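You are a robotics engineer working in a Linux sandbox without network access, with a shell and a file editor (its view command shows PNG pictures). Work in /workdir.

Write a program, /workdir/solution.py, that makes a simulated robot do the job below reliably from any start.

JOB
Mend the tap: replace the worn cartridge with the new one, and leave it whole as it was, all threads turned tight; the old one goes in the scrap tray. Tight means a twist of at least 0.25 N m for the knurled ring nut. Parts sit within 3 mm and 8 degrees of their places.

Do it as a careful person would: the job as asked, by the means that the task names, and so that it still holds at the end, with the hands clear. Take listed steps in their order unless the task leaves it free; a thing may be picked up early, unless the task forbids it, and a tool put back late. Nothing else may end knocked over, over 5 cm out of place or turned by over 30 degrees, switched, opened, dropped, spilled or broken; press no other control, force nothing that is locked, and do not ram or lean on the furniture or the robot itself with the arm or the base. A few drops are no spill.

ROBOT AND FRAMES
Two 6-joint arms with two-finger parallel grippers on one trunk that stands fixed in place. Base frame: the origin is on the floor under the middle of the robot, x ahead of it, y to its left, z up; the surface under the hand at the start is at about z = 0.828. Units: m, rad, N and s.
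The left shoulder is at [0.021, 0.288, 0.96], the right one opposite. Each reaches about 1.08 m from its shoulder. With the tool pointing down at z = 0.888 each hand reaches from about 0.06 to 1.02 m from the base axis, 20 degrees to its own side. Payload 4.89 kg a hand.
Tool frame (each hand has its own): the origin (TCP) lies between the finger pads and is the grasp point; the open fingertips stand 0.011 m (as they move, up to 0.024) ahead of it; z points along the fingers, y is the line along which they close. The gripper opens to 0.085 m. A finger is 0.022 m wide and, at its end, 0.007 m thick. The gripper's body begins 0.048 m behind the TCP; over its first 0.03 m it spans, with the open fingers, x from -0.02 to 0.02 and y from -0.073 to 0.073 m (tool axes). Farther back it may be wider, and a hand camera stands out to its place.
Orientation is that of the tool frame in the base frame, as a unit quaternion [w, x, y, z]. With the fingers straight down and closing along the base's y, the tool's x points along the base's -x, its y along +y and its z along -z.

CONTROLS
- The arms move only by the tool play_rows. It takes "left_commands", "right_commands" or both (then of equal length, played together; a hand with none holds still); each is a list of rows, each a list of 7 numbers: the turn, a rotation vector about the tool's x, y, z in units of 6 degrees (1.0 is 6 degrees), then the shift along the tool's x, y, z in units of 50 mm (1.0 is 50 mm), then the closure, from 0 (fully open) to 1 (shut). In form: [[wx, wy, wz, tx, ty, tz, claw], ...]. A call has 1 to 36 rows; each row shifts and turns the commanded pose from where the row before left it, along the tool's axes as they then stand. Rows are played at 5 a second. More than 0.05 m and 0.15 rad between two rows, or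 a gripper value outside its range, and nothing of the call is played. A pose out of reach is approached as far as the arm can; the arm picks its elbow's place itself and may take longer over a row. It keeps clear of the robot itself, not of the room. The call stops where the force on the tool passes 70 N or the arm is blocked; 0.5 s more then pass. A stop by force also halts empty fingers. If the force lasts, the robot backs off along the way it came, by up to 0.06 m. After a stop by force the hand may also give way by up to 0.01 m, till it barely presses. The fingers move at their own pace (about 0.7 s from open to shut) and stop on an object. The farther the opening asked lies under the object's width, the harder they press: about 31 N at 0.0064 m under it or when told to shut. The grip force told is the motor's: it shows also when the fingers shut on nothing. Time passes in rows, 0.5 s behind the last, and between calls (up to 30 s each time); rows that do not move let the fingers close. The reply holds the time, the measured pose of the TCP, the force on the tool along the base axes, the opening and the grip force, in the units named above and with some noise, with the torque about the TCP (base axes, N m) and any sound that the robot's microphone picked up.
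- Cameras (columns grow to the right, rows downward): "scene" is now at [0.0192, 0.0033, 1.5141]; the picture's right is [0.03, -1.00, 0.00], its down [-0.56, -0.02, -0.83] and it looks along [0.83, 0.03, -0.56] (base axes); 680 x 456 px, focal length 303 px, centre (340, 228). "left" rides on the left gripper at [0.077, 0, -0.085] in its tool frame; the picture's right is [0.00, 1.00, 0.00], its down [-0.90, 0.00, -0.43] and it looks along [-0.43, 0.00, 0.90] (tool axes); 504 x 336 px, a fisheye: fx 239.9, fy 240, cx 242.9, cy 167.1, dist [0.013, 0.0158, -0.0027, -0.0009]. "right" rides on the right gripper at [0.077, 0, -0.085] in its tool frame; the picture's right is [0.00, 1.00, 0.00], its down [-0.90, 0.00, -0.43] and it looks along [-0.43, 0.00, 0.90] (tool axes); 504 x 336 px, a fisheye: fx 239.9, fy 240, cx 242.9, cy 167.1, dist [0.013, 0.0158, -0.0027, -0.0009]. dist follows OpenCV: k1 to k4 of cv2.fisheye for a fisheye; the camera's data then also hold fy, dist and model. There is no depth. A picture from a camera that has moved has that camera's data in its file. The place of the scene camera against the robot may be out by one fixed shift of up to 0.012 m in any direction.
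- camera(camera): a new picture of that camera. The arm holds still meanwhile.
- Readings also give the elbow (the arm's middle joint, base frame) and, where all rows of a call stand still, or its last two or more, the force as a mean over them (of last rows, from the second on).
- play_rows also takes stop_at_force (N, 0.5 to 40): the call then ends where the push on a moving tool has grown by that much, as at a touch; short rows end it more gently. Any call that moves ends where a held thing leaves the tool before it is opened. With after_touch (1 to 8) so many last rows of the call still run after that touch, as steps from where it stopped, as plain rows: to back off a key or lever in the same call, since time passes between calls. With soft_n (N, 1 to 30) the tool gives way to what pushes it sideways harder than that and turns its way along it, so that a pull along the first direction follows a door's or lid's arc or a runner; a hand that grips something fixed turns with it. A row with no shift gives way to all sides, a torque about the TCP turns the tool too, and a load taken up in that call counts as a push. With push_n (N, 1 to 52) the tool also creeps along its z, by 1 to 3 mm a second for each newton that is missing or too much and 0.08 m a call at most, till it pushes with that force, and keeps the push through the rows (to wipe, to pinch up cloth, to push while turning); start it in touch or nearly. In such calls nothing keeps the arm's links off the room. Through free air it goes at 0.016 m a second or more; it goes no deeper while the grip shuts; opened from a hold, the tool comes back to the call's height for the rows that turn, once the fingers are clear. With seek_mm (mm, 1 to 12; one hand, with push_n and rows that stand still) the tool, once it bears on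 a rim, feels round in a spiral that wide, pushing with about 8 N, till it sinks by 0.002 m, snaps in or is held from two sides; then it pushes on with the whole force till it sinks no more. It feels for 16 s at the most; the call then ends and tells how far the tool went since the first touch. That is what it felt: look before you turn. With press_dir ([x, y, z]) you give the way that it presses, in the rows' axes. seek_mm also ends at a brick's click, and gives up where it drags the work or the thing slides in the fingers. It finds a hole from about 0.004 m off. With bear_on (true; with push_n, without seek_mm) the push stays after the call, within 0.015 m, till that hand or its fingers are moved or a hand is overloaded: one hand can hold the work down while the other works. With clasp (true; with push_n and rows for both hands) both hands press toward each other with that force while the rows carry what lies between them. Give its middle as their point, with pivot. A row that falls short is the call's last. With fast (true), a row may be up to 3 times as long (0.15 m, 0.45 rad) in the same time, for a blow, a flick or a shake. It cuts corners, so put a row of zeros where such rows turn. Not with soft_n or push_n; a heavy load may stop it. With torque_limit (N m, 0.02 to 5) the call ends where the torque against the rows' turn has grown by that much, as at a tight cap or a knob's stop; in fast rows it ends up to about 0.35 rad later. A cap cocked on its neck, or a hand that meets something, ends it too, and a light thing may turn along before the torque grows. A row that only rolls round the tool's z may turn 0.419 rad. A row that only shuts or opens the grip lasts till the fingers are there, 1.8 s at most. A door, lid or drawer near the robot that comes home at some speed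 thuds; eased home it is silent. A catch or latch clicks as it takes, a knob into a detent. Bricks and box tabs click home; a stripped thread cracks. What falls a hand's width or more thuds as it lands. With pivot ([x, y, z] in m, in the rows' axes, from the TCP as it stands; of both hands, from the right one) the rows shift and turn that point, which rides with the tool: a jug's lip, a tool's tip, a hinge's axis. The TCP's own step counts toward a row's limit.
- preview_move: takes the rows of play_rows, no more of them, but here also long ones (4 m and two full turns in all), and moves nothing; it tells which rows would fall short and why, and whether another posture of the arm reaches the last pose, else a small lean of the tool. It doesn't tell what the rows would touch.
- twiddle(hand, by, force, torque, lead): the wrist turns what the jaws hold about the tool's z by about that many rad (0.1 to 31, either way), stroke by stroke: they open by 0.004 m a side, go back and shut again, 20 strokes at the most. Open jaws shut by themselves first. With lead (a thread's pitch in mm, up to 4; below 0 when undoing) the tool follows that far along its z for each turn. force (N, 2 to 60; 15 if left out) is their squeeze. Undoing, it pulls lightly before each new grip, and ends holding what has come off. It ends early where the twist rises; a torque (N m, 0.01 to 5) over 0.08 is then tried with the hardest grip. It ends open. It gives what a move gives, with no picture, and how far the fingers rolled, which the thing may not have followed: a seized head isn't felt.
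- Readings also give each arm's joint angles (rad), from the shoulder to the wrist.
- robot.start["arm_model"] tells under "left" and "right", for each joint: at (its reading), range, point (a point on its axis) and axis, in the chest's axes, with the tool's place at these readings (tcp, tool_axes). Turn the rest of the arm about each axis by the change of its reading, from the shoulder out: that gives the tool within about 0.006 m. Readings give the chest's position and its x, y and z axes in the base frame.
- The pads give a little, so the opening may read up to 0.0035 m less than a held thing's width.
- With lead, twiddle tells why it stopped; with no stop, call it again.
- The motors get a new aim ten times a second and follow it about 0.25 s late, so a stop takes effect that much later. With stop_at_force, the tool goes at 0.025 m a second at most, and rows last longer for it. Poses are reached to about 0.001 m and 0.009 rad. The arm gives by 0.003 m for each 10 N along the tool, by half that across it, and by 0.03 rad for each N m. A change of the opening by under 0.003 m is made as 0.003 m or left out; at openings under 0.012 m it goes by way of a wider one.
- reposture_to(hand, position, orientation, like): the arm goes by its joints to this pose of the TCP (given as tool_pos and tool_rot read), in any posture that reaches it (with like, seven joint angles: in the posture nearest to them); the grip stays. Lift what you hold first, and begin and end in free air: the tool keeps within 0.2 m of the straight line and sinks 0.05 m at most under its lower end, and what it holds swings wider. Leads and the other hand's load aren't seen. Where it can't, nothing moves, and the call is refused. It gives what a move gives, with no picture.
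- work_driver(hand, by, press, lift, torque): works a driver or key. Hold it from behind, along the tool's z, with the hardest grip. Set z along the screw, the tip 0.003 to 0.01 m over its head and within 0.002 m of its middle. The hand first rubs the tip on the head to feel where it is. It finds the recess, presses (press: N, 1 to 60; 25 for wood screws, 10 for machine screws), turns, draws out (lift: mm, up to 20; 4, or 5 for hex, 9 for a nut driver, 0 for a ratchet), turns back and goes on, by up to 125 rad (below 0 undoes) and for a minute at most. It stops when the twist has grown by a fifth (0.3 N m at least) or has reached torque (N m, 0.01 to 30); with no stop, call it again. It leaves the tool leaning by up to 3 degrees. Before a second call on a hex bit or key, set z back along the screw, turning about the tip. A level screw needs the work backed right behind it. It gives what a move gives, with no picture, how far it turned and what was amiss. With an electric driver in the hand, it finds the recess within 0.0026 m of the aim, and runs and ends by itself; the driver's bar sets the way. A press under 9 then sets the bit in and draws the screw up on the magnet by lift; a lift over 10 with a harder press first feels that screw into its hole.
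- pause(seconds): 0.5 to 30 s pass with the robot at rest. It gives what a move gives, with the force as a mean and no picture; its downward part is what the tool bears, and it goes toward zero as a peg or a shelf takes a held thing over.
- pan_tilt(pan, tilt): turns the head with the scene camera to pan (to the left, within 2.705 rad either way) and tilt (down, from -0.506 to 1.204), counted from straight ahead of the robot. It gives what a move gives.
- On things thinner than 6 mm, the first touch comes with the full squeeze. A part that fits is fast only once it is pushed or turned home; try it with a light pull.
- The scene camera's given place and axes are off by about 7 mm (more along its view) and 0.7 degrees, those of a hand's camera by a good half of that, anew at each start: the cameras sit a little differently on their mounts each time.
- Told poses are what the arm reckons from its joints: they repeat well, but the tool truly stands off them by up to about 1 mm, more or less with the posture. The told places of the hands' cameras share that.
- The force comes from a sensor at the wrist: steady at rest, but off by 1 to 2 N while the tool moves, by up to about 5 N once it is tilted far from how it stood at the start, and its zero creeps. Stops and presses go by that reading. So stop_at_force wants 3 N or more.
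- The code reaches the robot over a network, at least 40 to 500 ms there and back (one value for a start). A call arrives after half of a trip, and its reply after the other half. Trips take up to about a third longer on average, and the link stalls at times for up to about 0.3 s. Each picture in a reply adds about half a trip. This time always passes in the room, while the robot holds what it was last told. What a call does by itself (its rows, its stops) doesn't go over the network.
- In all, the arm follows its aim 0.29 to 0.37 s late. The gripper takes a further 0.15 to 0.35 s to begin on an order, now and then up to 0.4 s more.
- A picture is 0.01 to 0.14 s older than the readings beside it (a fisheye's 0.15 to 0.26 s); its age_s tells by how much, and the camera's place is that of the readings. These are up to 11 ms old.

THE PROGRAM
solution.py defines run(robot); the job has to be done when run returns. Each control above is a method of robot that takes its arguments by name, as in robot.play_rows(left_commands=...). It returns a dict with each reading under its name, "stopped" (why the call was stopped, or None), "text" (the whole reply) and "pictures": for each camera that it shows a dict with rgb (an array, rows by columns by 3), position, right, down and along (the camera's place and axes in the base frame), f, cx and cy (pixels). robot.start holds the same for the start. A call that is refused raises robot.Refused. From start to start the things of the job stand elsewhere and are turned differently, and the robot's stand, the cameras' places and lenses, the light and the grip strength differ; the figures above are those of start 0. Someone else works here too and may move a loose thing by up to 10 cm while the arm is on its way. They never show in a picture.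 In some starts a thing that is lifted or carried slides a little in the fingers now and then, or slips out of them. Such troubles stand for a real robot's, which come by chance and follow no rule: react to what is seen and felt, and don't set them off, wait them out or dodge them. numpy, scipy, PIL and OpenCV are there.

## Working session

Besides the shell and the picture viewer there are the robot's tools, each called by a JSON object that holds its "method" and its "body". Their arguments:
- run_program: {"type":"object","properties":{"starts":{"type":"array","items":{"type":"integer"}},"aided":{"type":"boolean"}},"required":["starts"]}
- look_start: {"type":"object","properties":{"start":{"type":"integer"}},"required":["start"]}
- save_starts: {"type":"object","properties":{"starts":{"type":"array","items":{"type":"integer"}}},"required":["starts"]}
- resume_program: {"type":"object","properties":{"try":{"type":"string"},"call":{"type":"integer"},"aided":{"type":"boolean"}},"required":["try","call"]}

Start 0 reads:
time_s: 0.0
left_tool_pos: [0.4442, 0.1673, 1.2482]
left_tool_rot: [0.0, 0.0, 1.0, 0.0]
left_contact_force: [0.0, 0.0, 0.0]
left_ft_torque: [0.0, 0.0, 0.0]
left_gripper_width: 0.0851
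left_grip_force: 0.1
left_joint angles: [0.286, -0.089, 0.0, 1.384, 1.295, 1.571, 0.286]
left_elbow: [0.0219, 0.424, 1.3831]
right_tool_pos: [0.5087, -0.2353, 1.2083]
right_tool_rot: [0.0, 0.0, 1.0, 0.001]
right_contact_force: [0.0, 0.0, 0.0]
right_ft_torque: [0.0, 0.0, 0.0]
right_gripper_width: 0.0851
right_grip_force: 0.1
right_joint angles: [0.11, -0.047, 0.0, 1.449, 1.401, 1.569, 0.11]
right_elbow: [0.0391, -0.415, 1.385]
chest position: [-0.0, -0.0001, 0.9599]
chest axes: [[1.0, -0.0002, 0.0], [0.0002, 1.0, 0.0], [0.0, 0.0, 1.0]]
head pan, tilt: [0.031, 0.593]
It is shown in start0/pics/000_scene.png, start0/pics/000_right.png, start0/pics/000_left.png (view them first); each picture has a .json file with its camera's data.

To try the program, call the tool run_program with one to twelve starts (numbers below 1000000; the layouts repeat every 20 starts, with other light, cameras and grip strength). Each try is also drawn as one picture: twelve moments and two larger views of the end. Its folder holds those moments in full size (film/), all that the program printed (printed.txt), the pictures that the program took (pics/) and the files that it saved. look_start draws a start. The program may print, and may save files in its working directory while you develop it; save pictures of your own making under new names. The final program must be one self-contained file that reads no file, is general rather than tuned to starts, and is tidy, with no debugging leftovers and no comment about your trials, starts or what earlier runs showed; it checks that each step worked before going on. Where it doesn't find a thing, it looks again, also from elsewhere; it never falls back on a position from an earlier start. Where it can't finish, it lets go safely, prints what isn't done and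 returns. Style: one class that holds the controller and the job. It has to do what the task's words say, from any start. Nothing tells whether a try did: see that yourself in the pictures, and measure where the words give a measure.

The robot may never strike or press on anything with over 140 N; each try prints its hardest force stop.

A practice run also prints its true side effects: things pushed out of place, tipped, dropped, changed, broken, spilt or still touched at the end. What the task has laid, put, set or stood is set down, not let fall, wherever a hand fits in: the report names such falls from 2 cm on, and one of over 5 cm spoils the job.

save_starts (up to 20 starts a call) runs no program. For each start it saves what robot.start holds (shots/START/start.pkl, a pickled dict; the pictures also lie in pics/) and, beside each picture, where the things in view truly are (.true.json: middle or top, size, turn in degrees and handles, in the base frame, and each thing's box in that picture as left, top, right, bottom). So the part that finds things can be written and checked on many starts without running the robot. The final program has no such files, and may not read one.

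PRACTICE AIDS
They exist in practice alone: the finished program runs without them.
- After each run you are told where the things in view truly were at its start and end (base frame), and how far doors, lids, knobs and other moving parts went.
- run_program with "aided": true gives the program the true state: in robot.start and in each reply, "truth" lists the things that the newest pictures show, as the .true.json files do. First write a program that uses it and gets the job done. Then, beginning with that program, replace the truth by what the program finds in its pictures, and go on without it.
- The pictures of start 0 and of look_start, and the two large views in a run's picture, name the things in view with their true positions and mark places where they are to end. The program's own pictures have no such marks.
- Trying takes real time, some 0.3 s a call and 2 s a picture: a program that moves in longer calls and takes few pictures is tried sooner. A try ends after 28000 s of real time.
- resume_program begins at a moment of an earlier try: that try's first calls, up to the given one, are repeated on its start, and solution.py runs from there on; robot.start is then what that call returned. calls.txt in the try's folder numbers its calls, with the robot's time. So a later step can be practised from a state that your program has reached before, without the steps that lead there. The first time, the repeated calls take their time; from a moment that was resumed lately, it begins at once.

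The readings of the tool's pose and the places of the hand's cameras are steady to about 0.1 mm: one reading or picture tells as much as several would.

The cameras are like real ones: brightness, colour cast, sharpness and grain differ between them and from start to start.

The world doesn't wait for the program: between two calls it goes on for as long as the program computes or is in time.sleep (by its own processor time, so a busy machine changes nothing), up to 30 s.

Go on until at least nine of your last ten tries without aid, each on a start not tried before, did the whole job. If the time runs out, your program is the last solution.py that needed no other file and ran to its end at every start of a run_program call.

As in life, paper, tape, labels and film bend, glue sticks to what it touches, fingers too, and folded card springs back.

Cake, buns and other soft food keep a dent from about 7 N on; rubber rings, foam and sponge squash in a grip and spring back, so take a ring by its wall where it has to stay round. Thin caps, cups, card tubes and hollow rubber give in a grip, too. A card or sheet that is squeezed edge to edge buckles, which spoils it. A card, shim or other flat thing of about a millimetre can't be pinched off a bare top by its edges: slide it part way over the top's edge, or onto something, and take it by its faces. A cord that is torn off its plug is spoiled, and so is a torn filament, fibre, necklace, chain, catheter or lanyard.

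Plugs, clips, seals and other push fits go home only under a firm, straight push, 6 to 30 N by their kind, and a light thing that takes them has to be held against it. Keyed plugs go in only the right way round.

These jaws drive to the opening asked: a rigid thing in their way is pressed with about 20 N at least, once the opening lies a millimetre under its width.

```bash
cd /workdir; ls -laR . | head -50; cat start0/pics/*.json; nproc; free -g; python3 -V
```

```text
.:
total 16
drwxr-xr-x  4 agent agent 4096 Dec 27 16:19 .
drwxr-xr-x 22 root  root  4096 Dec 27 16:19 ..
drwxr-xr-x  2 agent agent 4096 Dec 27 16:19 pics
drwxr-xr-x  3 agent agent 4096 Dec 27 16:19 start0

./pics:
total 8
drwxr-xr-x 2 agent agent 4096 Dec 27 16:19 .
drwxr-xr-x 4 agent agent 4096 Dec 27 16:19 ..

./start0:
total 12
drwxr-xr-x 3 agent agent 4096 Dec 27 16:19 .
drwxr-xr-x 4 agent agent 4096 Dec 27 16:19 ..
drwxr-xr-x 2 agent agent 4096 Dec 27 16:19 pics

./start0/pics:
total 1064
drwxr-xr-x 2 agent agent   4096 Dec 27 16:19 .
drwxr-xr-x 3 agent agent   4096 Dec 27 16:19 ..
-rw-r--r-- 1 agent agent    267 Jan  1  1970 000_left.json
-rw-r--r-- 1 agent agent 272278 Jan  1  1970 000_left.png
-rw-r--r-- 1 agent agent    272 Jan  1  1970 000_right.json
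-rw-r--r-- 1 agent agent 244765 Jan  1  1970 000_right.png
-rw-r--r-- 1 agent agent    198 Jan  1  1970 000_scene.json
-rw-r--r-- 1 agent agent 545585 Jan  1  1970 000_scene.png
{"position": [0.3678, 0.1675, 1.3327], "right": [0.0005, 1.0, 0.0005], "down": [0.9028, -0.0007, 0.43], "along": [0.43, 0.0003, -0.9028], "f": 239.9, "cx": 242.9, "cy": 167.1, "fy": 240.0, "dist": [0.013, 0.0158, -0.0027, -0.0009], "model": "fisheye", "age_s": 0.195}{"position": [0.4305, -0.2355, 1.2934], "right": [0.0005, 1.0, 0.0019], "down": [0.9031, -0.0012, 0.4295], "along": [0.4295, 0.0016, -0.9031], "f": 239.9, "cx": 242.9, "cy": 167.1, "fy": 240.0, "dist": [0.013, 0.0158, -0.0027, -0.0009], "model": "fisheye", "age_s": 0.188}{"position": [0.0192, 0.0033, 1.5141], "right": [0.0309, -0.9995, 0.0], "down": [-0.5595, -0.0173, -0.8286], "along": [0.8282, 0.0256, -0.5598], "f": 303.3, "cx": 340.0, "cy": 228.0, "age_s": 0.036}2
               total        used        free      shared  buff/cache   available
Mem:               3           0           3           0           0           3
Swap:              0           0           0
Python 3.13.15
```

View /workdir/start0/pics/000_scene.png

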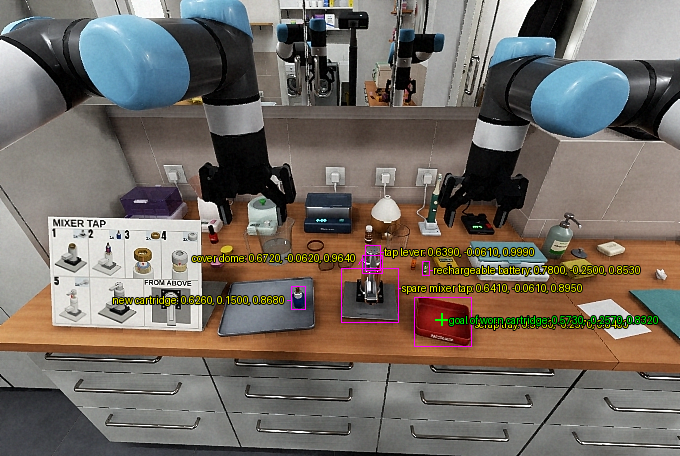

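View /workdir/start0/pics/000_right.png

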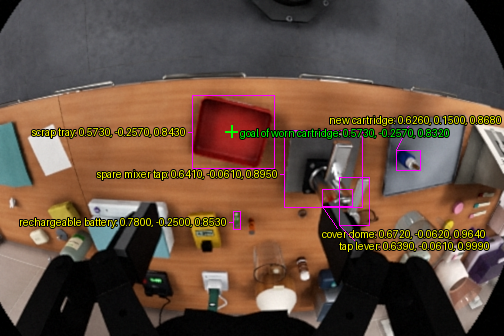

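View /workdir/start0/pics/000_left.png

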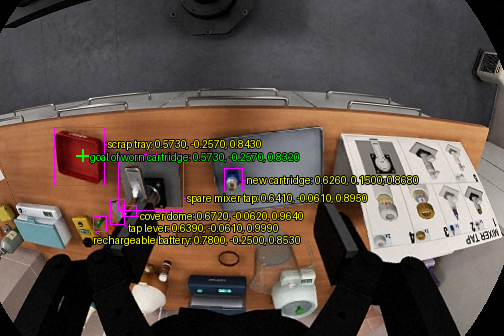

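{"method": "save_starts", "body": {"starts": [0,1,2,3,4,5,6,7,8,9,10,11,12,13,14,15,16,17,18,19]}}

```text
shots/0: start.pkl, pics/000_scene.true.json, pics/000_right.true.json, pics/000_left.true.json
shots/1: start.pkl, pics/000_scene.true.json, pics/000_right.true.json, pics/000_left.true.json
shots/2: start.pkl, pics/000_scene.true.json, pics/000_right.true.json, pics/000_left.true.json
shots/3: start.pkl, pics/000_scene.true.json, pics/000_right.true.json, pics/000_left.true.json
shots/4: start.pkl, pics/000_scene.true.json, pics/000_right.true.json, pics/000_left.true.json
shots/5: start.pkl, pics/000_scene.true.json, pics/000_right.true.json, pics/000_left.true.json
shots/6: start.pkl, pics/000_scene.true.json, pics/000_right.true.json, pics/000_left.true.json
shots/7: start.pkl, pics/000_scene.true.json, pics/000_right.true.json, pics/000_left.true.json
shots/8: start.pkl, pics/000_scene.true.json, pics/000_right.true.json, pics/000_left.true.json
shots/9: start.pkl, pics/000_scene.true.json, pics/000_right.true.json, pics/000_left.true.json
shots/10: start.pkl, pics/000_scene.true.json, pics/000_right.true.json, pics/000_left.true.json
shots/11: start.pkl, pics/000_scene.true.json, pics/000_right.true.json, pics/000_left.true.json
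shots/12: start.pkl, pics/000_scene.true.json, pics/000_right.true.json, pics/000_left.true.json
shots/13: start.pkl, pics/000_scene.true.json, pics/000_right.true.json, pics/000_left.true.json
shots/14: start.pkl, pics/000_scene.true.json, pics/000_right.true.json, pics/000_left.true.json
shots/15: start.pkl, pics/000_scene.true.json, pics/000_right.true.json, pics/000_left.true.json
shots/16: start.pkl, pics/000_scene.true.json, pics/000_right.true.json, pics/000_left.true.json
shots/17: start.pkl, pics/000_scene.true.json, pics/000_right.true.json, pics/000_left.true.json
shots/18: start.pkl, pics/000_scene.true.json, pics/000_right.true.json, pics/000_left.true.json
shots/19: start.pkl, pics/000_scene.true.json, pics/000_right.true.json, pics/000_left.true.json
```

```bash
cd /workdir; ls -R shots | head -30; cat shots/0/pics/*.true.json; python3 -c "
import pickle
d=pickle.load(open('shots/0/start.pkl','rb'))
for k,v in d.items():
    if k!='pictures': print(k,':',v)
print({k:{a:(b if a!='rgb' else b.shape) for a,b in v.items()} for k,v in d['pictures'].items()})
"
```

```text
shots:
0
1
10
11
12
13
14
15
16
17
18
19
2
3
4
5
6
7
8
9

shots/0:
pics
start.pkl

shots/0/pics:
000_left.json
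000_left.png
000_left.true.json
{"time_s": 0.0, "things": [{"name": "spare mixer tap", "centre": [0.641, -0.061, 0.895], "size": [0.16, 0.155, 0.135], "yaw": -92.0, "tilt": 0, "foot_top_z": [0.828, 0.963], "box": [118, 154, 183, 210]}, {"name": "new cartridge", "centre": [0.626, 0.15, 0.868], "size": [0.035, 0.038, 0.072], "yaw": 168.0, "tilt": 0, "foot_top_z": [0.832, 0.904], "box": [224, 168, 242, 191]}, {"name": "cover dome", "centre": [0.672, -0.062, 0.964], "size": [0.056, 0.056, 0.031], "yaw": -92.0, "tilt": 0, "foot_top_z": [0.948, 0.979], "box": [122, 205, 136, 216]}, {"name": "tap lever", "centre": [0.639, -0.061, 0.999], "size": [0.042, 0.107, 0.035], "yaw": -92.0, "tilt": 0, "foot_top_z": [0.981, 1.016], "box": [110, 199, 124, 224]}, {"name": "scrap tray", "top": [0.573, -0.257, 0.832], "size": [0.124, 0.104], "yaw": -104.0}, {"name": "scrap tray", "centre": [0.573, -0.257, 0.843], "size": [0.14, 0.12, 0.03], "yaw": -104.0, "tilt": 0, "foot_top_z": [0.828, 0.858], "box": [54, 127, 104, 185]}, {"name": "rechargeable battery", "centre": [0.78, -0.25, 0.853], "size": [0.013, 0.014, 0.05], "yaw": -80.0, "tilt": 0, "foot_top_z": [0.828, 0.878], "box": [93, 216, 106, 231]}]}{"time_s": 0.0, "things": [{"name": "spare mixer tap", "centre": [0.641, -0.061, 0.895], "size": [0.16, 0.155, 0.135], "yaw": -92.0, "tilt": 0, "foot_top_z": [0.828, 0.963], "box": [284, 130, 362, 207]}, {"name": "new cartridge", "centre": [0.626, 0.15, 0.868], "size": [0.035, 0.038, 0.072], "yaw": 168.0, "tilt": 0, "foot_top_z": [0.832, 0.904], "box": [396, 150, 420, 170]}, {"name": "cover dome", "centre": [0.672, -0.062, 0.964], "size": [0.056, 0.056, 0.031], "yaw": -92.0, "tilt": 0, "foot_top_z": [0.948, 0.979], "box": [322, 189, 352, 206]}, {"name": "tap lever", "centre": [0.639, -0.061, 0.999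], "size": [0.042, 0.107, 0.035], "yaw": -92.0, "tilt": 0, "foot_top_z": [0.981, 1.016], "box": [339, 177, 369, 225]}, {"name": "scrap tray", "top": [0.573, -0.257, 0.832], "size": [0.124, 0.104], "yaw": -104.0}, {"name": "scrap tray", "centre": [0.573, -0.257, 0.843], "size": [0.14, 0.12, 0.03], "yaw": -104.0, "tilt": 0, "foot_top_z": [0.828, 0.858], "box": [192, 95, 274, 168]}, {"name": "rechargeable battery", "centre": [0.78, -0.25, 0.853], "size": [0.013, 0.014, 0.05], "yaw": -80.0, "tilt": 0, "foot_top_z": [0.828, 0.878], "box": [233, 211, 240, 229]}]}{"time_s": 0.0, "things": [{"name": "spare mixer tap", "centre": [0.641, -0.061, 0.895], "size": [0.16, 0.155, 0.135], "yaw": -92.0, "tilt": 0, "foot_top_z": [0.828, 0.963], "box": [341, 268, 398, 322]}, {"name": "new cartridge", "centre": [0.626, 0.15, 0.868], "size": [0.035, 0.038, 0.072], "yaw": 168.0, "tilt": 0, "foot_top_z": [0.832, 0.904], "box": [291, 286, 305, 309]}, {"name": "cover dome", "centre": [0.672, -0.062, 0.964], "size": [0.056, 0.056, 0.031], "yaw": -92.0, "tilt": 0, "foot_top_z": [0.948, 0.979], "box": [362, 255, 382, 273]}, {"name": "tap lever", "centre": [0.639, -0.061, 0.999], "size": [0.042, 0.107, 0.035], "yaw": -92.0, "tilt": 0, "foot_top_z": [0.981, 1.016], "box": [365, 245, 380, 270]}, {"name": "scrap tray", "top": [0.573, -0.257, 0.832], "size": [0.124, 0.104], "yaw": -104.0}, {"name": "scrap tray", "centre": [0.573, -0.257, 0.843], "size": [0.14, 0.12, 0.03], "yaw": -104.0, "tilt": 0, "foot_top_z": [0.828, 0.858], "box": [414, 297, 471, 346]}, {"name": "rechargeable battery", "centre": [0.78, -0.25, 0.853], "size": [0.013, 0.014, 0.05], "yaw": -80.0, "tilt": 0, "foot_top_z": [0.828, 0.878], "box": [422, 261, 429, 275]}]}stopped : None
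text : time_s: 0.0
left_tool_pos: [0.4442, 0.1673, 1.2482]
left_tool_rot: [0.0, 0.0, 1.0, 0.0]
left_contact_force: [0.0, 0.0, 0.0]
left_ft_torque: [0.0, 0.0, 0.0]
left_gripper_width: 0.0851
left_grip_force: 0.1
left_joint angles: [0.286, -0.089, 0.0, 1.384, 1.295, 1.571, 0.286]
left_elbow: [0.0219, 0.424, 1.3831]
right_tool_pos: [0.5087, -0.2353, 1.2083]
right_tool_rot: [0.0, 0.0, 1.0, 0.001]
right_contact_force: [0.0, 0.0, 0.0]
right_ft_torque: [0.0, 0.0, 0.0]
right_gripper_width: 0.0851
right_grip_force: 0.1
right_joint angles: [0.11, -0.047, 0.0, 1.449, 1.401, 1.569, 0.11]
right_elbow: [0.0391, -0.415, 1.385]
chest position: [-0.0, -0.0001, 0.9599]
chest axes: [[1.0, -0.0002, 0.0], [0.0002, 1.0, 0.0], [0.0, 0.0, 1.0]]
head pan, tilt: [0.031, 0.593]
time_s : 0.0
left_tool_pos : [0.4442, 0.1673, 1.2482]
left_tool_rot : [0.0, 0.0, 1.0, 0.0]
left_contact_force : [0.0, 0.0, 0.0]
left_ft_torque : [0.0, 0.0, 0.0]
left_gripper_width : 0.0851
left_grip_force : 0.1
left_joint angles : [0.286, -0.089, 0.0, 1.384, 1.295, 1.571, 0.286]
left_elbow : [0.0219, 0.424, 1.3831]
right_tool_pos : [0.5087, -0.2353, 1.2083]
right_tool_rot : [0.0, 0.0, 1.0, 0.001]
right_contact_force : [0.0, 0.0, 0.0]
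right_ft_torque : [0.0, 0.0, 0.0]
right_gripper_width : 0.0851
right_grip_force : 0.1
right_joint angles : [0.11, -0.047, 0.0, 1.449, 1.401, 1.569, 0.11]
right_elbow : [0.0391, -0.415, 1.385]
chest position : [-0.0, -0.0001, 0.9599]
chest axes : [[1.0, -0.0002, 0.0], [0.0002, 1.0, 0.0], [0.0, 0.0, 1.0]]
head pan, tilt : [0.031, 0.593]
arm_model : {'left': {'at': [0.28606, -0.08866, 0.0, 1.38352, 1.29503, 1.57062, 0.28623], 'range': [[-2.96706, 2.96706], [-1.65806, 1.95477], [0.0, 0.0], [0.03491, 2.86234], [-1.15192, 4.76475], [-2.96706, 2.96706], [-3.05433, 3.05433]], 'point': [[0.06, 0.42, 0.0], [0.0211, 0.2876, 0.0], [0.0211, 0.2876, 0.0], [0.022, 0.4239, 0.4233], [0.3838, 0.3174, 0.5301], [0.348, 0.1956, 0.5301], [0.4439, 0.1674, 0.4301]], 'axis': [[0.0, 0.0, -1.0], [0.2822, 0.9593, 0.0], [0.0, 0.0, 0.0], [0.2822, 0.9593, 0.0], [-0.2822, -0.9593, 0.0], [0.9593, -0.2822, 0.0002], [-0.0001, 0.0002, 1.0]], 'slides': [False, False, False, False, False, False, False], 'tcp': [0.4439, 0.1673, 0.2881], 'tool_axes': [[-1.0, -0.0002, -0.0001], [-0.0002, 1.0, -0.0002], [0.0001, -0.0002, -1.0]]}, 'right': {'at': [0.11013, -0.0473, 0.0, 1.44932, 1.40185, 1.5694, 0.10978], 'range': [[-2.96706, 2.96706], [-1.65806, 1.95477], [0.0, 0.0], [0.03491, 2.86234], [-1.15192, 4.76475], [-2.96706, 2.96706], [-3.05433, 3.05433]], 'point': [[0.06, -0.42, 0.0], [0.0448, -0.2828, 0.0], [0.0448, -0.2828, 0.0], [0.0393, -0.4153, 0.4245], [0.4234, -0.3728, 0.4903], [0.4094, -0.2465, 0.4903], [0.5087, -0.2354, 0.3903]], 'axis': [[0.0, 0.0, 1.0], [-0.1099, 0.9939, 0.0], [0.0, 0.0, 0.0], [-0.1099, 0.9939, 0.0], [0.1099, -0.9939, 0.0], [-0.9939, -0.1099, 0.0002], [-0.0004, 0.0013, -1.0]], 'slides': [False, False, False, False, False, False, False], 'tcp': [0.5087, -0.2352, 0.2483], 'tool_axes': [[-1.0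, -0.0003, 0.0004], [-0.0003, 1.0, 0.0013], [-0.0004, 0.0013, -1.0]]}}
{'scene': {'position': array([0.0192, 0.0033, 1.5141]), 'right': array([ 0.0309, -0.9995,  0.    ]), 'down': array([-0.5595, -0.0173, -0.8286]), 'along': array([ 0.8282,  0.0256, -0.5598]), 'f': 303.3, 'cx': 340.0, 'cy': 228.0, 'age_s': 0.036, 'rgb': (456, 680, 3)}, 'right': {'position': array([ 0.4305, -0.2355,  1.2934]), 'right': array([5.0e-04, 1.0e+00, 1.9e-03]), 'down': array([ 0.9031, -0.0012,  0.4295]), 'along': array([ 0.4295,  0.0016, -0.9031]), 'f': 239.9, 'cx': 242.9, 'cy': 167.1, 'fy': 240.0, 'dist': array([ 0.013 ,  0.0158, -0.0027, -0.0009]), 'model': 'fisheye', 'age_s': 0.188, 'rgb': (336, 504, 3)}, 'left': {'position': array([0.3678, 0.1675, 1.3327]), 'right': array([5.e-04, 1.e+00, 5.e-04]), 'down': array([ 9.028e-01, -7.000e-04,  4.300e-01]), 'along': array([ 4.300e-01,  3.000e-04, -9.028e-01]), 'f': 239.9, 'cx': 242.9, 'cy': 167.1, 'fy': 240.0, 'dist': array([ 0.013 ,  0.0158, -0.0027, -0.0009]), 'model': 'fisheye', 'age_s': 0.195, 'rgb': (336, 504, 3)}}
```

```bash
cd /workdir; python3 -c "
import json,pickle
for s in range(20):
    d=pickle.load(open(f'shots/{s}/start.pkl','rb'))
    print('==',s,d['left_tool_pos'],d['right_tool_pos'],d['chest position'],d['head pan, tilt'],d['pictures']['scene']['position'],d['pictures']['scene']['f'],d['pictures']['scene']['rgb'].shape, d['pictures']['left']['f'],d['pictures']['left']['rgb'].shape)
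    seen=set()
    for c in ['scene','left','right']:
        for t in json.load(open(f'shots/{s}/pics/000_{c}.true.json'))['things']:
            k=(t['name'],'top' in t)
            if k in seen or 'top' in t: continue
            seen.add(k)
            print('   ',t['name'],t.get('centre',t.get('top')),t['size'],t['yaw'],t.get('foot_top_z'))
"
mkdir -p view; python3 -c "
from PIL import Image
for k in range(0,20,4):
    im=Image.new('RGB',(1360,912))
    for i in range(4):
        im.paste(Image.open(f'shots/{k+i}/pics/000_scene.png'),((i%2)*680,(i//2)*456))
    im.save(f'view/scenes{k}.png')
im=Image.open('shots/0/pics/000_scene.png').crop((40,200,490,360)).resize((1800,640),Image.LANCZOS); im.save('view/a.png')
"
```

```text
== 0 [0.4442, 0.1673, 1.2482] [0.5087, -0.2353, 1.2083] [-0.0, -0.0001, 0.9599] [0.031, 0.593] [0.0192 0.0033 1.5141] 303.3 (456, 680, 3) 239.9 (336, 504, 3)
    spare mixer tap [0.641, -0.061, 0.895] [0.16, 0.155, 0.135] -92.0 [0.828, 0.963]
    new cartridge [0.626, 0.15, 0.868] [0.035, 0.038, 0.072] 168.0 [0.832, 0.904]
    cover dome [0.672, -0.062, 0.964] [0.056, 0.056, 0.031] -92.0 [0.948, 0.979]
    tap lever [0.639, -0.061, 0.999] [0.042, 0.107, 0.035] -92.0 [0.981, 1.016]
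    scrap tray [0.573, -0.257, 0.843] [0.14, 0.12, 0.03] -104.0 [0.828, 0.858]
    rechargeable battery [0.78, -0.25, 0.853] [0.013, 0.014, 0.05] -80.0 [0.828, 0.878]
== 1 [0.4359, 0.1864, 1.2524] [0.4572, -0.1268, 1.1795] [-0.0001, 0.0001, 0.96] [-0.005, 0.705] [ 1.4100e-02 -5.0000e-04  1.5026e+00] 261.4 (456, 680, 3) 239.9 (336, 504, 3)
    spare mixer tap [0.739, 0.056, 0.895] [0.16, 0.155, 0.135] -65.0 [0.828, 0.963]
    new cartridge [0.748, 0.244, 0.868] [0.035, 0.038, 0.072] -97.0 [0.832, 0.904]
    cover dome [0.766, 0.069, 0.964] [0.056, 0.056, 0.031] -65.0 [0.948, 0.979]
    tap lever [0.737, 0.055, 0.999] [0.042, 0.107, 0.035] -65.0 [0.981, 1.016]
== 2 [0.5014, 0.2505, 1.2266] [0.4543, -0.1374, 1.2307] [-0.0, 0.0001, 0.96] [0.019, 0.745] [0.0118 0.0018 1.4986] 269.0 (456, 680, 3) 239.9 (336, 504, 3)
    spare mixer tap [0.663, 0.047, 0.895] [0.16, 0.155, 0.135] -113.0 [0.828, 0.963]
    new cartridge [0.692, 0.23, 0.868] [0.035, 0.038, 0.072] -135.0 [0.832, 0.904]
    cover dome [0.692, 0.035, 0.964] [0.056, 0.056, 0.031] -113.0 [0.948, 0.979]
    tap lever [0.662, 0.048, 0.999] [0.042, 0.107, 0.035] -113.0 [0.981, 1.016]
    tap parts tray [0.663, 0.31, 0.834] [0.26, 0.2, 0.013] -90.0 [0.828, 0.841]
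    scrap tray [0.666, -0.15, 0.843] [0.14, 0.12, 0.03] -85.0 [0.828, 0.858]
== 3 [0.5129, 0.3196, 1.2347] [0.3707, -0.1143, 1.2521] [0.0, -0.0001, 0.9598] [0.086, 0.798] [0.0085 0.0081 1.4937] 263.6 (456, 680, 3) 239.9 (336, 504, 3)
    spare mixer tap [0.596, 0.132, 0.895] [0.16, 0.155, 0.135] -112.0 [0.828, 0.963]
    new cartridge [0.612, 0.32, 0.868] [0.035, 0.038, 0.072] -76.0 [0.832, 0.904]
    cover dome [0.625, 0.12, 0.964] [0.056, 0.056, 0.031] -112.0 [0.948, 0.979]
    tap lever [0.595, 0.133, 0.999] [0.042, 0.107, 0.035] -112.0 [0.981, 1.016]
    tap parts tray [0.614, 0.39, 0.834] [0.26, 0.2, 0.013] -90.0 [0.828, 0.841]
== 4 [0.5587, 0.3709, 1.1756] [0.5371, -0.1592, 1.1716] [0.0002, 0.0001, 0.9601] [-0.051, 0.675] [ 0.0156 -0.0052  1.5057] 317.3 (456, 680, 3) 239.9 (336, 504, 3)
    spare mixer tap [0.559, 0.069, 0.895] [0.16, 0.155, 0.135] -59.0 [0.828, 0.963]
    new cartridge [0.585, 0.251, 0.868] [0.035, 0.038, 0.072] 61.0 [0.832, 0.904]
    cover dome [0.585, 0.085, 0.964] [0.056, 0.056, 0.031] -59.0 [0.948, 0.979]
    tap lever [0.557, 0.068, 0.999] [0.042, 0.107, 0.035] -59.0 [0.981, 1.016]
    scrap tray [0.511, -0.137, 0.843] [0.14, 0.12, 0.03] -99.0 [0.828, 0.858]
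    tap parts tray [0.564, 0.34, 0.834] [0.26, 0.2, 0.013] -90.0 [0.828, 0.841]
    measuring jug [0.79, 0.37, 0.9] [0.173, 0.12, 0.145] 110.0 [0.828, 0.973]
    rechargeable battery [0.73, -0.15, 0.853] [0.013, 0.014, 0.05] -80.0 [0.828, 0.878]Traceback (most recent call last):
  File "<string>", line 12, in <module>
    print('   ',t['name'],t.get('centre',t.get('top')),t['size'],t['yaw'],t.get('foot_top_z'))
                                                       ~^^^^^^^^
KeyError: 'size'
```

View /workdir/view/a.png

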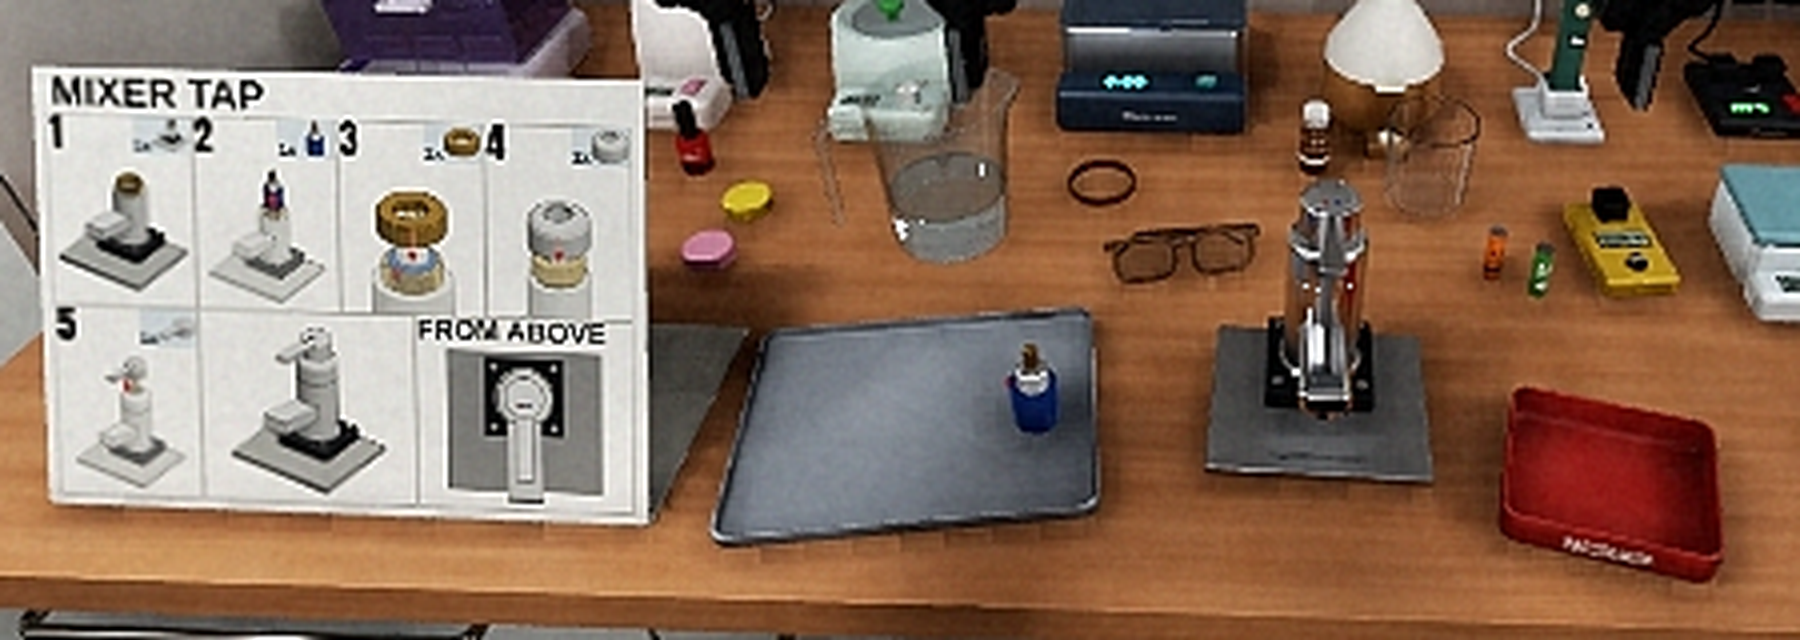

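```bash
cd /workdir; python3 -c "
import json,pickle
for s in range(20):
    d=pickle.load(open(f'shots/{s}/start.pkl','rb'))
    print('==',s,d['left_tool_pos'],d['right_tool_pos'],d['head pan, tilt'],d['pictures']['scene']['position'],d['pictures']['scene']['f'], d['pictures']['left']['f'],d['pictures']['right']['f'])
    seen=set()
    for c in ['scene','left','right']:
        for t in json.load(open(f'shots/{s}/pics/000_{c}.true.json'))['things']:
            k=(t['name'],'top' in t)
            if k in seen or 'top' in t: continue
            seen.add(k)
            if 'size' not in t: print('  ??',t); continue
            if t['name'] in('tap lever',): continue
            print('   ',t['name'],t.get('centre',t.get('top')),t['size'],t['yaw'],t.get('foot_top_z'))
"
```

```text
== 0 [0.4442, 0.1673, 1.2482] [0.5087, -0.2353, 1.2083] [0.031, 0.593] [0.0192 0.0033 1.5141] 303.3 239.9 239.9
    spare mixer tap [0.641, -0.061, 0.895] [0.16, 0.155, 0.135] -92.0 [0.828, 0.963]
    new cartridge [0.626, 0.15, 0.868] [0.035, 0.038, 0.072] 168.0 [0.832, 0.904]
    cover dome [0.672, -0.062, 0.964] [0.056, 0.056, 0.031] -92.0 [0.948, 0.979]
    scrap tray [0.573, -0.257, 0.843] [0.14, 0.12, 0.03] -104.0 [0.828, 0.858]
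    rechargeable battery [0.78, -0.25, 0.853] [0.013, 0.014, 0.05] -80.0 [0.828, 0.878]
== 1 [0.4359, 0.1864, 1.2524] [0.4572, -0.1268, 1.1795] [-0.005, 0.705] [ 1.4100e-02 -5.0000e-04  1.5026e+00] 261.4 239.9 239.9
    spare mixer tap [0.739, 0.056, 0.895] [0.16, 0.155, 0.135] -65.0 [0.828, 0.963]
    new cartridge [0.748, 0.244, 0.868] [0.035, 0.038, 0.072] -97.0 [0.832, 0.904]
    cover dome [0.766, 0.069, 0.964] [0.056, 0.056, 0.031] -65.0 [0.948, 0.979]
== 2 [0.5014, 0.2505, 1.2266] [0.4543, -0.1374, 1.2307] [0.019, 0.745] [0.0118 0.0018 1.4986] 269.0 239.9 239.9
    spare mixer tap [0.663, 0.047, 0.895] [0.16, 0.155, 0.135] -113.0 [0.828, 0.963]
    new cartridge [0.692, 0.23, 0.868] [0.035, 0.038, 0.072] -135.0 [0.832, 0.904]
    cover dome [0.692, 0.035, 0.964] [0.056, 0.056, 0.031] -113.0 [0.948, 0.979]
    tap parts tray [0.663, 0.31, 0.834] [0.26, 0.2, 0.013] -90.0 [0.828, 0.841]
    scrap tray [0.666, -0.15, 0.843] [0.14, 0.12, 0.03] -85.0 [0.828, 0.858]
== 3 [0.5129, 0.3196, 1.2347] [0.3707, -0.1143, 1.2521] [0.086, 0.798] [0.0085 0.0081 1.4937] 263.6 239.9 239.9
    spare mixer tap [0.596, 0.132, 0.895] [0.16, 0.155, 0.135] -112.0 [0.828, 0.963]
    new cartridge [0.612, 0.32, 0.868] [0.035, 0.038, 0.072] -76.0 [0.832, 0.904]
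    cover dome [0.625, 0.12, 0.964] [0.056, 0.056, 0.031] -112.0 [0.948, 0.979]
    tap parts tray [0.614, 0.39, 0.834] [0.26, 0.2, 0.013] -90.0 [0.828, 0.841]
== 4 [0.5587, 0.3709, 1.1756] [0.5371, -0.1592, 1.1716] [-0.051, 0.675] [ 0.0156 -0.0052  1.5057] 317.3 239.9 239.9
    spare mixer tap [0.559, 0.069, 0.895] [0.16, 0.155, 0.135] -59.0 [0.828, 0.963]
    new cartridge [0.585, 0.251, 0.868] [0.035, 0.038, 0.072] 61.0 [0.832, 0.904]
    cover dome [0.585, 0.085, 0.964] [0.056, 0.056, 0.031] -59.0 [0.948, 0.979]
    scrap tray [0.511, -0.137, 0.843] [0.14, 0.12, 0.03] -99.0 [0.828, 0.858]
    tap parts tray [0.564, 0.34, 0.834] [0.26, 0.2, 0.013] -90.0 [0.828, 0.841]
    measuring jug [0.79, 0.37, 0.9] [0.173, 0.12, 0.145] 110.0 [0.828, 0.973]
    rechargeable battery [0.73, -0.15, 0.853] [0.013, 0.014, 0.05] -80.0 [0.828, 0.878]
  ?? {'name': 'battery tester test button', 'centre': [0.746, -0.234, 0.851], 'handles': [[0.746, -0.234, 0.853]], 'moves': 'slides', 'axis': [0.0, 0.0, -1.0], 'now': -0.0, 'shut_open': [0.0, 0.003]}
    battery tester [0.78, -0.23, 0.848] [0.065, 0.11, 0.041] -84.0 [0.828, 0.869]
    silver ring [0.73, 0.01, 0.832] [0.022, 0.022, 0.008] -90.0 [0.828, 0.836]
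    mixer tap leaflet [0.561, 0.709, 0.961] [0.42, 0.193, 0.265] -96.0 [0.828, 1.093]
    wax disc [0.75, 0.56, 0.836] [0.042, 0.042, 0.016] -80.0 [0.828, 0.844]
    reading glasses [0.76, 0.15, 0.849] [0.138, 0.05, 0.041] -78.0 [0.828, 0.869]
== 5 [0.537, 0.1593, 1.1621] [0.4895, -0.2725, 1.2401] [-0.056, 0.796] [ 0.0088 -0.0052  1.4938] 296.0 239.9 239.9
    spare mixer tap [0.602, 0.007, 0.895] [0.16, 0.155, 0.135] -111.0 [0.828, 0.963]
    new cartridge [0.557, 0.187, 0.868] [0.035, 0.038, 0.072] 175.0 [0.832, 0.904]
    cover dome [0.631, -0.004, 0.964] [0.056, 0.056, 0.031] -111.0 [0.948, 0.979]
    tap parts tray [0.564, 0.279, 0.834] [0.26, 0.2, 0.013] -92.0 [0.828, 0.841]
    reading glasses [0.76, 0.1, 0.849] [0.138, 0.05, 0.041] -78.0 [0.828, 0.869]
    measuring jug [0.79, 0.32, 0.9] [0.173, 0.12, 0.145] 110.0 [0.828, 0.973]
    scrap tray [0.529, -0.236, 0.843] [0.14, 0.12, 0.03] -81.0 [0.828, 0.858]
    silver ring [0.73, -0.04, 0.832] [0.022, 0.022, 0.008] -90.0 [0.828, 0.836]
== 6 [0.4848, 0.2811, 1.2225] [0.4592, -0.1177, 1.2253] [0.112, 0.81] [0.0075 0.0105 1.4925] 288.5 239.9 239.9
    spare mixer tap [0.6, 0.034, 0.895] [0.16, 0.155, 0.135] -71.0 [0.828, 0.963]
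    new cartridge [0.527, 0.221, 0.868] [0.035, 0.038, 0.072] 68.0 [0.832, 0.904]
    cover dome [0.629, 0.044, 0.964] [0.056, 0.056, 0.031] -71.0 [0.948, 0.979]
    tap parts tray [0.598, 0.327, 0.834] [0.26, 0.2, 0.013] -87.0 [0.828, 0.841]
    scrap tray [0.668, -0.175, 0.843] [0.14, 0.12, 0.03] -82.0 [0.828, 0.858]
== 7 [0.5117, 0.2286, 1.1934] [0.4439, -0.1668, 1.2429] [-0.024, 0.958] [-0.0022 -0.002   1.4793] 332.6 239.9 239.9
    spare mixer tap [0.57, -0.034, 0.895] [0.16, 0.155, 0.135] -89.0 [0.828, 0.963]
    new cartridge [0.537, 0.172, 0.868] [0.035, 0.038, 0.072] 77.0 [0.832, 0.904]
    cover dome [0.601, -0.034, 0.964] [0.056, 0.056, 0.031] -89.0 [0.948, 0.979]
    tap parts tray [0.51, 0.276, 0.834] [0.26, 0.2, 0.013] -96.0 [0.828, 0.841]
    measuring jug [0.74, 0.32, 0.9] [0.173, 0.12, 0.145] 110.0 [0.828, 0.973]
    reading glasses [0.71, 0.1, 0.849] [0.138, 0.05, 0.041] -78.0 [0.828, 0.869]
    scrap tray [0.523, -0.234, 0.843] [0.14, 0.12, 0.03] -71.0 [0.828, 0.858]
== 8 [0.383, 0.0632, 1.2238] [0.4874, -0.2757, 1.2319] [-0.237, 0.738] [ 0.0096 -0.0231  1.4994] 337.4 239.9 239.9
    spare mixer tap [0.689, -0.102, 0.895] [0.16, 0.155, 0.135] -101.0 [0.828, 0.963]
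    new cartridge [0.693, 0.104, 0.868] [0.035, 0.038, 0.072] 131.0 [0.832, 0.904]
    cover dome [0.719, -0.108, 0.964] [0.056, 0.056, 0.031] -101.0 [0.948, 0.979]
== 9 [0.4384, 0.181, 1.2642] [0.5085, -0.2356, 1.2132] [0.021, 0.852] [0.0054 0.002  1.4886] 258.7 239.9 239.9
    spare mixer tap [0.527, 0.045, 0.895] [0.16, 0.155, 0.135] -120.0 [0.828, 0.963]
    new cartridge [0.555, 0.212, 0.868] [0.035, 0.038, 0.072] 61.0 [0.832, 0.904]
    cover dome [0.554, 0.03, 0.964] [0.056, 0.056, 0.031] -120.0 [0.948, 0.979]
    scrap tray [0.553, -0.192, 0.843] [0.14, 0.12, 0.03] -100.0 [0.828, 0.858]
  ?? {'name': 'battery tester test button', 'centre': [0.696, -0.234, 0.851], 'handles': [[0.696, -0.234, 0.853]], 'moves': 'slides', 'axis': [0.0, 0.0, -1.0], 'now': -0.0, 'shut_open': [0.0, 0.003]}
    rechargeable battery [0.68, -0.15, 0.853] [0.013, 0.014, 0.05] -80.0 [0.828, 0.878]
    battery tester [0.73, -0.23, 0.848] [0.065, 0.11, 0.041] -84.0 [0.828, 0.869]
  ?? {'name': 'ultraviolet box lid', 'centre': [0.734, -0.43, 0.885], 'handles': [[0.678, -0.43, 0.886]], 'moves': 'turns', 'axis': [0.0, 1.0, 0.0], 'pivot': [0.785, -0.43, 0.88], 'now': -0.0, 'shut_open': [0.0, 100.0], 'box': [433, 176, 502, 198]}
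== 10 [0.3754, 0.0986, 1.2573] [0.58, -0.2746, 1.1777] [-0.112, 0.808] [ 0.0075 -0.0105  1.4926] 297.6 239.9 239.9
    spare mixer tap [0.579, -0.041, 0.895] [0.16, 0.155, 0.135] -65.0 [0.828, 0.963]
    new cartridge [0.528, 0.145, 0.868] [0.035, 0.038, 0.072] 158.0 [0.832, 0.904]
    cover dome [0.607, -0.028, 0.964] [0.056, 0.056, 0.031] -65.0 [0.948, 0.979]
    scrap tray [0.508, -0.296, 0.843] [0.14, 0.12, 0.03] -82.0 [0.828, 0.858]
    rechargeable battery [0.73, -0.25, 0.853] [0.013, 0.014, 0.05] -80.0 [0.828, 0.878]
  ?? {'name': 'battery tester test button', 'centre': [0.746, -0.334, 0.851], 'handles': [[0.746, -0.334, 0.853]], 'moves': 'slides', 'axis': [0.0, 0.0, -1.0], 'now': -0.0, 'shut_open': [0.0, 0.003]}
    battery tester [0.78, -0.33, 0.848] [0.065, 0.11, 0.041] -84.0 [0.828, 0.869]
    silver ring [0.73, -0.09, 0.832] [0.022, 0.022, 0.008] -90.0 [0.828, 0.836]
    rinsing cup [0.85, -0.17, 0.874] [0.08, 0.078, 0.092] -90.0 [0.828, 0.92]
  ?? {'name': 'ultraviolet box lid', 'centre': [0.784, -0.53, 0.885], 'handles': [[0.728, -0.53, 0.886]], 'moves': 'turns', 'axis': [0.0, 1.0, 0.0], 'pivot': [0.835, -0.53, 0.88], 'now': -0.0, 'shut_open': [0.0, 100.0], 'box': [435, 164, 510, 188]}
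== 11 [0.448, 0.1553, 1.2162] [0.5474, -0.2565, 1.1835] [-0.136, 0.862] [ 0.0038 -0.0122  1.4875] 279.8 239.9 239.9
    spare mixer tap [0.504, -0.056, 0.895] [0.16, 0.155, 0.135] -117.0 [0.828, 0.963]
    new cartridge [0.484, 0.132, 0.868] [0.035, 0.038, 0.072] 77.0 [0.832, 0.904]
    cover dome [0.532, -0.069, 0.964] [0.056, 0.056, 0.031] -117.0 [0.948, 0.979]
    scrap tray [0.546, -0.292, 0.843] [0.14, 0.12, 0.03] -82.0 [0.828, 0.858]
    rechargeable battery [0.68, -0.25, 0.853] [0.013, 0.014, 0.05] -80.0 [0.828, 0.878]
  ?? {'name': 'battery tester test button', 'centre': [0.696, -0.334, 0.851], 'handles': [[0.696, -0.334, 0.853]], 'moves': 'slides', 'axis': [0.0, 0.0, -1.0], 'now': -0.0, 'shut_open': [0.0, 0.003]}
    tap parts tray [0.512, 0.208, 0.834] [0.26, 0.2, 0.013] -94.0 [0.828, 0.841]
    battery tester [0.73, -0.33, 0.848] [0.065, 0.11, 0.041] -84.0 [0.828, 0.869]
    silver ring [0.68, -0.09, 0.832] [0.022, 0.022, 0.008] -90.0 [0.828, 0.836]
    rinsing cup [0.8, -0.17, 0.874] [0.08, 0.078, 0.092] -90.0 [0.828, 0.92]
  ?? {'name': 'ultraviolet box lid', 'centre': [0.734, -0.53, 0.885], 'handles': [[0.678, -0.53, 0.886]], 'moves': 'turns', 'axis': [0.0, 1.0, 0.0], 'pivot': [0.785, -0.53, 0.88], 'now': -0.0, 'shut_open': [0.0, 100.0], 'box': [423, 158, 494, 182]}
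    measuring jug [0.74, 0.27, 0.9] [0.173, 0.12, 0.145] 110.0 [0.828, 0.973]
== 12 [0.4286, 0.2016, 1.2375] [0.5216, -0.2054, 1.1666] [-0.115, 0.806] [ 0.0077 -0.0108  1.4928] 279.0 239.9 239.9
    spare mixer tap [0.613, 0.008, 0.895] [0.16, 0.155, 0.135] -71.0 [0.828, 0.963]
    new cartridge [0.595, 0.217, 0.868] [0.035, 0.038, 0.072] 36.0 [0.832, 0.904]
    cover dome [0.642, 0.018, 0.964] [0.056, 0.056, 0.031] -71.0 [0.948, 0.979]
    scrap tray [0.597, -0.205, 0.843] [0.14, 0.12, 0.03] -122.0 [0.828, 0.858]
    rechargeable battery [0.78, -0.2, 0.853] [0.013, 0.014, 0.05] -80.0 [0.828, 0.878]
  ?? {'name': 'battery tester test button', 'centre': [0.796, -0.284, 0.851], 'handles': [[0.796, -0.284, 0.853]], 'moves': 'slides', 'axis': [0.0, 0.0, -1.0], 'now': -0.0, 'shut_open': [0.0, 0.003]}
== 13 [0.3781, 0.0871, 1.2285] [0.4762, -0.296, 1.2164] [-0.03, 0.908] [ 0.0016 -0.0026  1.4836] 346.0 239.9 239.9
    spare mixer tap [0.525, -0.046, 0.895] [0.16, 0.155, 0.135] -88.0 [0.828, 0.963]
    new cartridge [0.606, 0.16, 0.868] [0.035, 0.038, 0.072] -132.0 [0.832, 0.904]
    cover dome [0.556, -0.045, 0.964] [0.056, 0.056, 0.031] -88.0 [0.948, 0.979]
    scrap tray [0.578, -0.284, 0.843] [0.14, 0.12, 0.03] -101.0 [0.828, 0.858]
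    rechargeable battery [0.73, -0.25, 0.853] [0.013, 0.014, 0.05] -80.0 [0.828, 0.878]
== 14 [0.5441, 0.1352, 1.1619] [0.487, -0.276, 1.1875] [-0.168, 0.787] [ 0.0082 -0.0159  1.4946] 332.0 239.9 239.9
    spare mixer tap [0.612, -0.062, 0.895] [0.16, 0.155, 0.135] -67.0 [0.828, 0.963]
    new cartridge [0.64, 0.149, 0.868] [0.035, 0.038, 0.072] -55.0 [0.832, 0.904]
    cover dome [0.641, -0.051, 0.964] [0.056, 0.056, 0.031] -67.0 [0.948, 0.979]
    tap parts tray [0.62, 0.225, 0.834] [0.26, 0.2, 0.013] -93.0 [0.828, 0.841]
    scrap tray [0.591, -0.298, 0.843] [0.14, 0.12, 0.03] -72.0 [0.828, 0.858]
    reading glasses [0.81, 0.05, 0.849] [0.138, 0.05, 0.041] -78.0 [0.828, 0.869]
    measuring jug [0.84, 0.27, 0.9] [0.173, 0.12, 0.145] 110.0 [0.828, 0.973]
    rechargeable battery [0.78, -0.25, 0.853] [0.013, 0.014, 0.05] -80.0 [0.828, 0.878]
== 15 [0.4885, 0.2754, 1.2384] [0.3659, -0.129, 1.2628] [-0.014, 0.845] [ 5.9000e-03 -1.3000e-03  1.4893e+00] 253.7 239.9 239.9
    spare mixer tap [0.543, 0.042, 0.895] [0.16, 0.155, 0.135] -113.0 [0.828, 0.963]
    new cartridge [0.575, 0.265, 0.868] [0.035, 0.038, 0.072] -19.0 [0.832, 0.904]
    cover dome [0.572, 0.03, 0.964] [0.056, 0.056, 0.031] -113.0 [0.948, 0.979]
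    tap parts tray [0.58, 0.337, 0.834] [0.26, 0.2, 0.013] -91.0 [0.828, 0.841]
== 16 [0.5158, 0.2989, 1.1718] [0.5303, -0.1811, 1.1765] [-0.026, 0.806] [ 0.0083 -0.0025  1.4927] 270.6 239.9 239.9
    spare mixer tap [0.559, 0.025, 0.895] [0.16, 0.155, 0.135] -88.0 [0.828, 0.963]
    new cartridge [0.498, 0.203, 0.868] [0.035, 0.038, 0.072] -92.0 [0.832, 0.904]
    cover dome [0.59, 0.026, 0.964] [0.056, 0.056, 0.031] -88.0 [0.948, 0.979]
    tap parts tray [0.552, 0.281, 0.834] [0.26, 0.2, 0.013] -92.0 [0.828, 0.841]
    scrap tray [0.548, -0.219, 0.843] [0.14, 0.12, 0.03] -86.0 [0.828, 0.858]
    rechargeable battery [0.73, -0.2, 0.853] [0.013, 0.014, 0.05] -80.0 [0.828, 0.878]
    measuring jug [0.79, 0.32, 0.9] [0.173, 0.12, 0.145] 110.0 [0.828, 0.973]
  ?? {'name': 'battery tester test button', 'centre': [0.746, -0.284, 0.851], 'handles': [[0.746, -0.284, 0.853]], 'moves': 'slides', 'axis': [0.0, 0.0, -1.0], 'now': -0.0, 'shut_open': [0.0, 0.003]}
    silver ring [0.73, -0.04, 0.832] [0.022, 0.022, 0.008] -90.0 [0.828, 0.836]
    battery tester [0.78, -0.28, 0.848] [0.065, 0.11, 0.041] -84.0 [0.828, 0.869]
    reading glasses [0.76, 0.1, 0.849] [0.138, 0.05, 0.041] -78.0 [0.828, 0.869]
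== 17 [0.5344, 0.169, 1.1833] [0.5293, -0.2914, 1.1975] [0.101, 0.681] [0.0148 0.0102 1.5052] 324.0 239.9 239.9
    spare mixer tap [0.612, -0.028, 0.895] [0.16, 0.155, 0.135] -46.0 [0.828, 0.963]
    new cartridge [0.612, 0.165, 0.868] [0.035, 0.038, 0.072] 142.0 [0.832, 0.904]
    cover dome [0.634, -0.007, 0.964] [0.056, 0.056, 0.031] -46.0 [0.948, 0.979]
    tap parts tray [0.598, 0.247, 0.834] [0.26, 0.2, 0.013] -92.0 [0.828, 0.841]
    scrap tray [0.592, -0.284, 0.843] [0.14, 0.12, 0.03] -90.0 [0.828, 0.858]
    rechargeable battery [0.78, -0.25, 0.853] [0.013, 0.014, 0.05] -80.0 [0.828, 0.878]
    measuring jug [0.84, 0.27, 0.9] [0.173, 0.12, 0.145] 110.0 [0.828, 0.973]
  ?? {'name': 'battery tester test button', 'centre': [0.796, -0.334, 0.851], 'handles': [[0.796, -0.334, 0.853]], 'moves': 'slides', 'axis': [0.0, 0.0, -1.0], 'now': -0.0, 'shut_open': [0.0, 0.003]}
    reading glasses [0.81, 0.05, 0.849] [0.138, 0.05, 0.041] -78.0 [0.828, 0.869]
== 18 [0.5431, 0.3272, 1.196] [0.537, -0.1624, 1.1656] [0.082, 0.696] [0.0142 0.0081 1.5034] 280.9 239.9 239.9
    spare mixer tap [0.732, 0.045, 0.895] [0.16, 0.155, 0.135] -103.0 [0.828, 0.963]
    new cartridge [0.647, 0.239, 0.868] [0.035, 0.038, 0.072] -127.0 [0.832, 0.904]
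    cover dome [0.762, 0.038, 0.964] [0.056, 0.056, 0.031] -103.0 [0.948, 0.979]
    tap parts tray [0.7, 0.343, 0.834] [0.26, 0.2, 0.013] -95.0 [0.828, 0.841]
    scrap tray [0.775, -0.183, 0.843] [0.14, 0.12, 0.03] -79.0 [0.828, 0.858]
== 19 [0.4742, 0.3003, 1.2389] [0.3821, -0.0696, 1.2478] [0.103, 0.789] [0.0088 0.0098 1.4944] 272.4 239.9 239.9
    spare mixer tap [0.653, 0.095, 0.895] [0.16, 0.155, 0.135] -80.0 [0.828, 0.963]
    new cartridge [0.756, 0.247, 0.868] [0.035, 0.038, 0.072] -6.0 [0.832, 0.904]
    cover dome [0.683, 0.101, 0.964] [0.056, 0.056, 0.031] -80.0 [0.948, 0.979]
```

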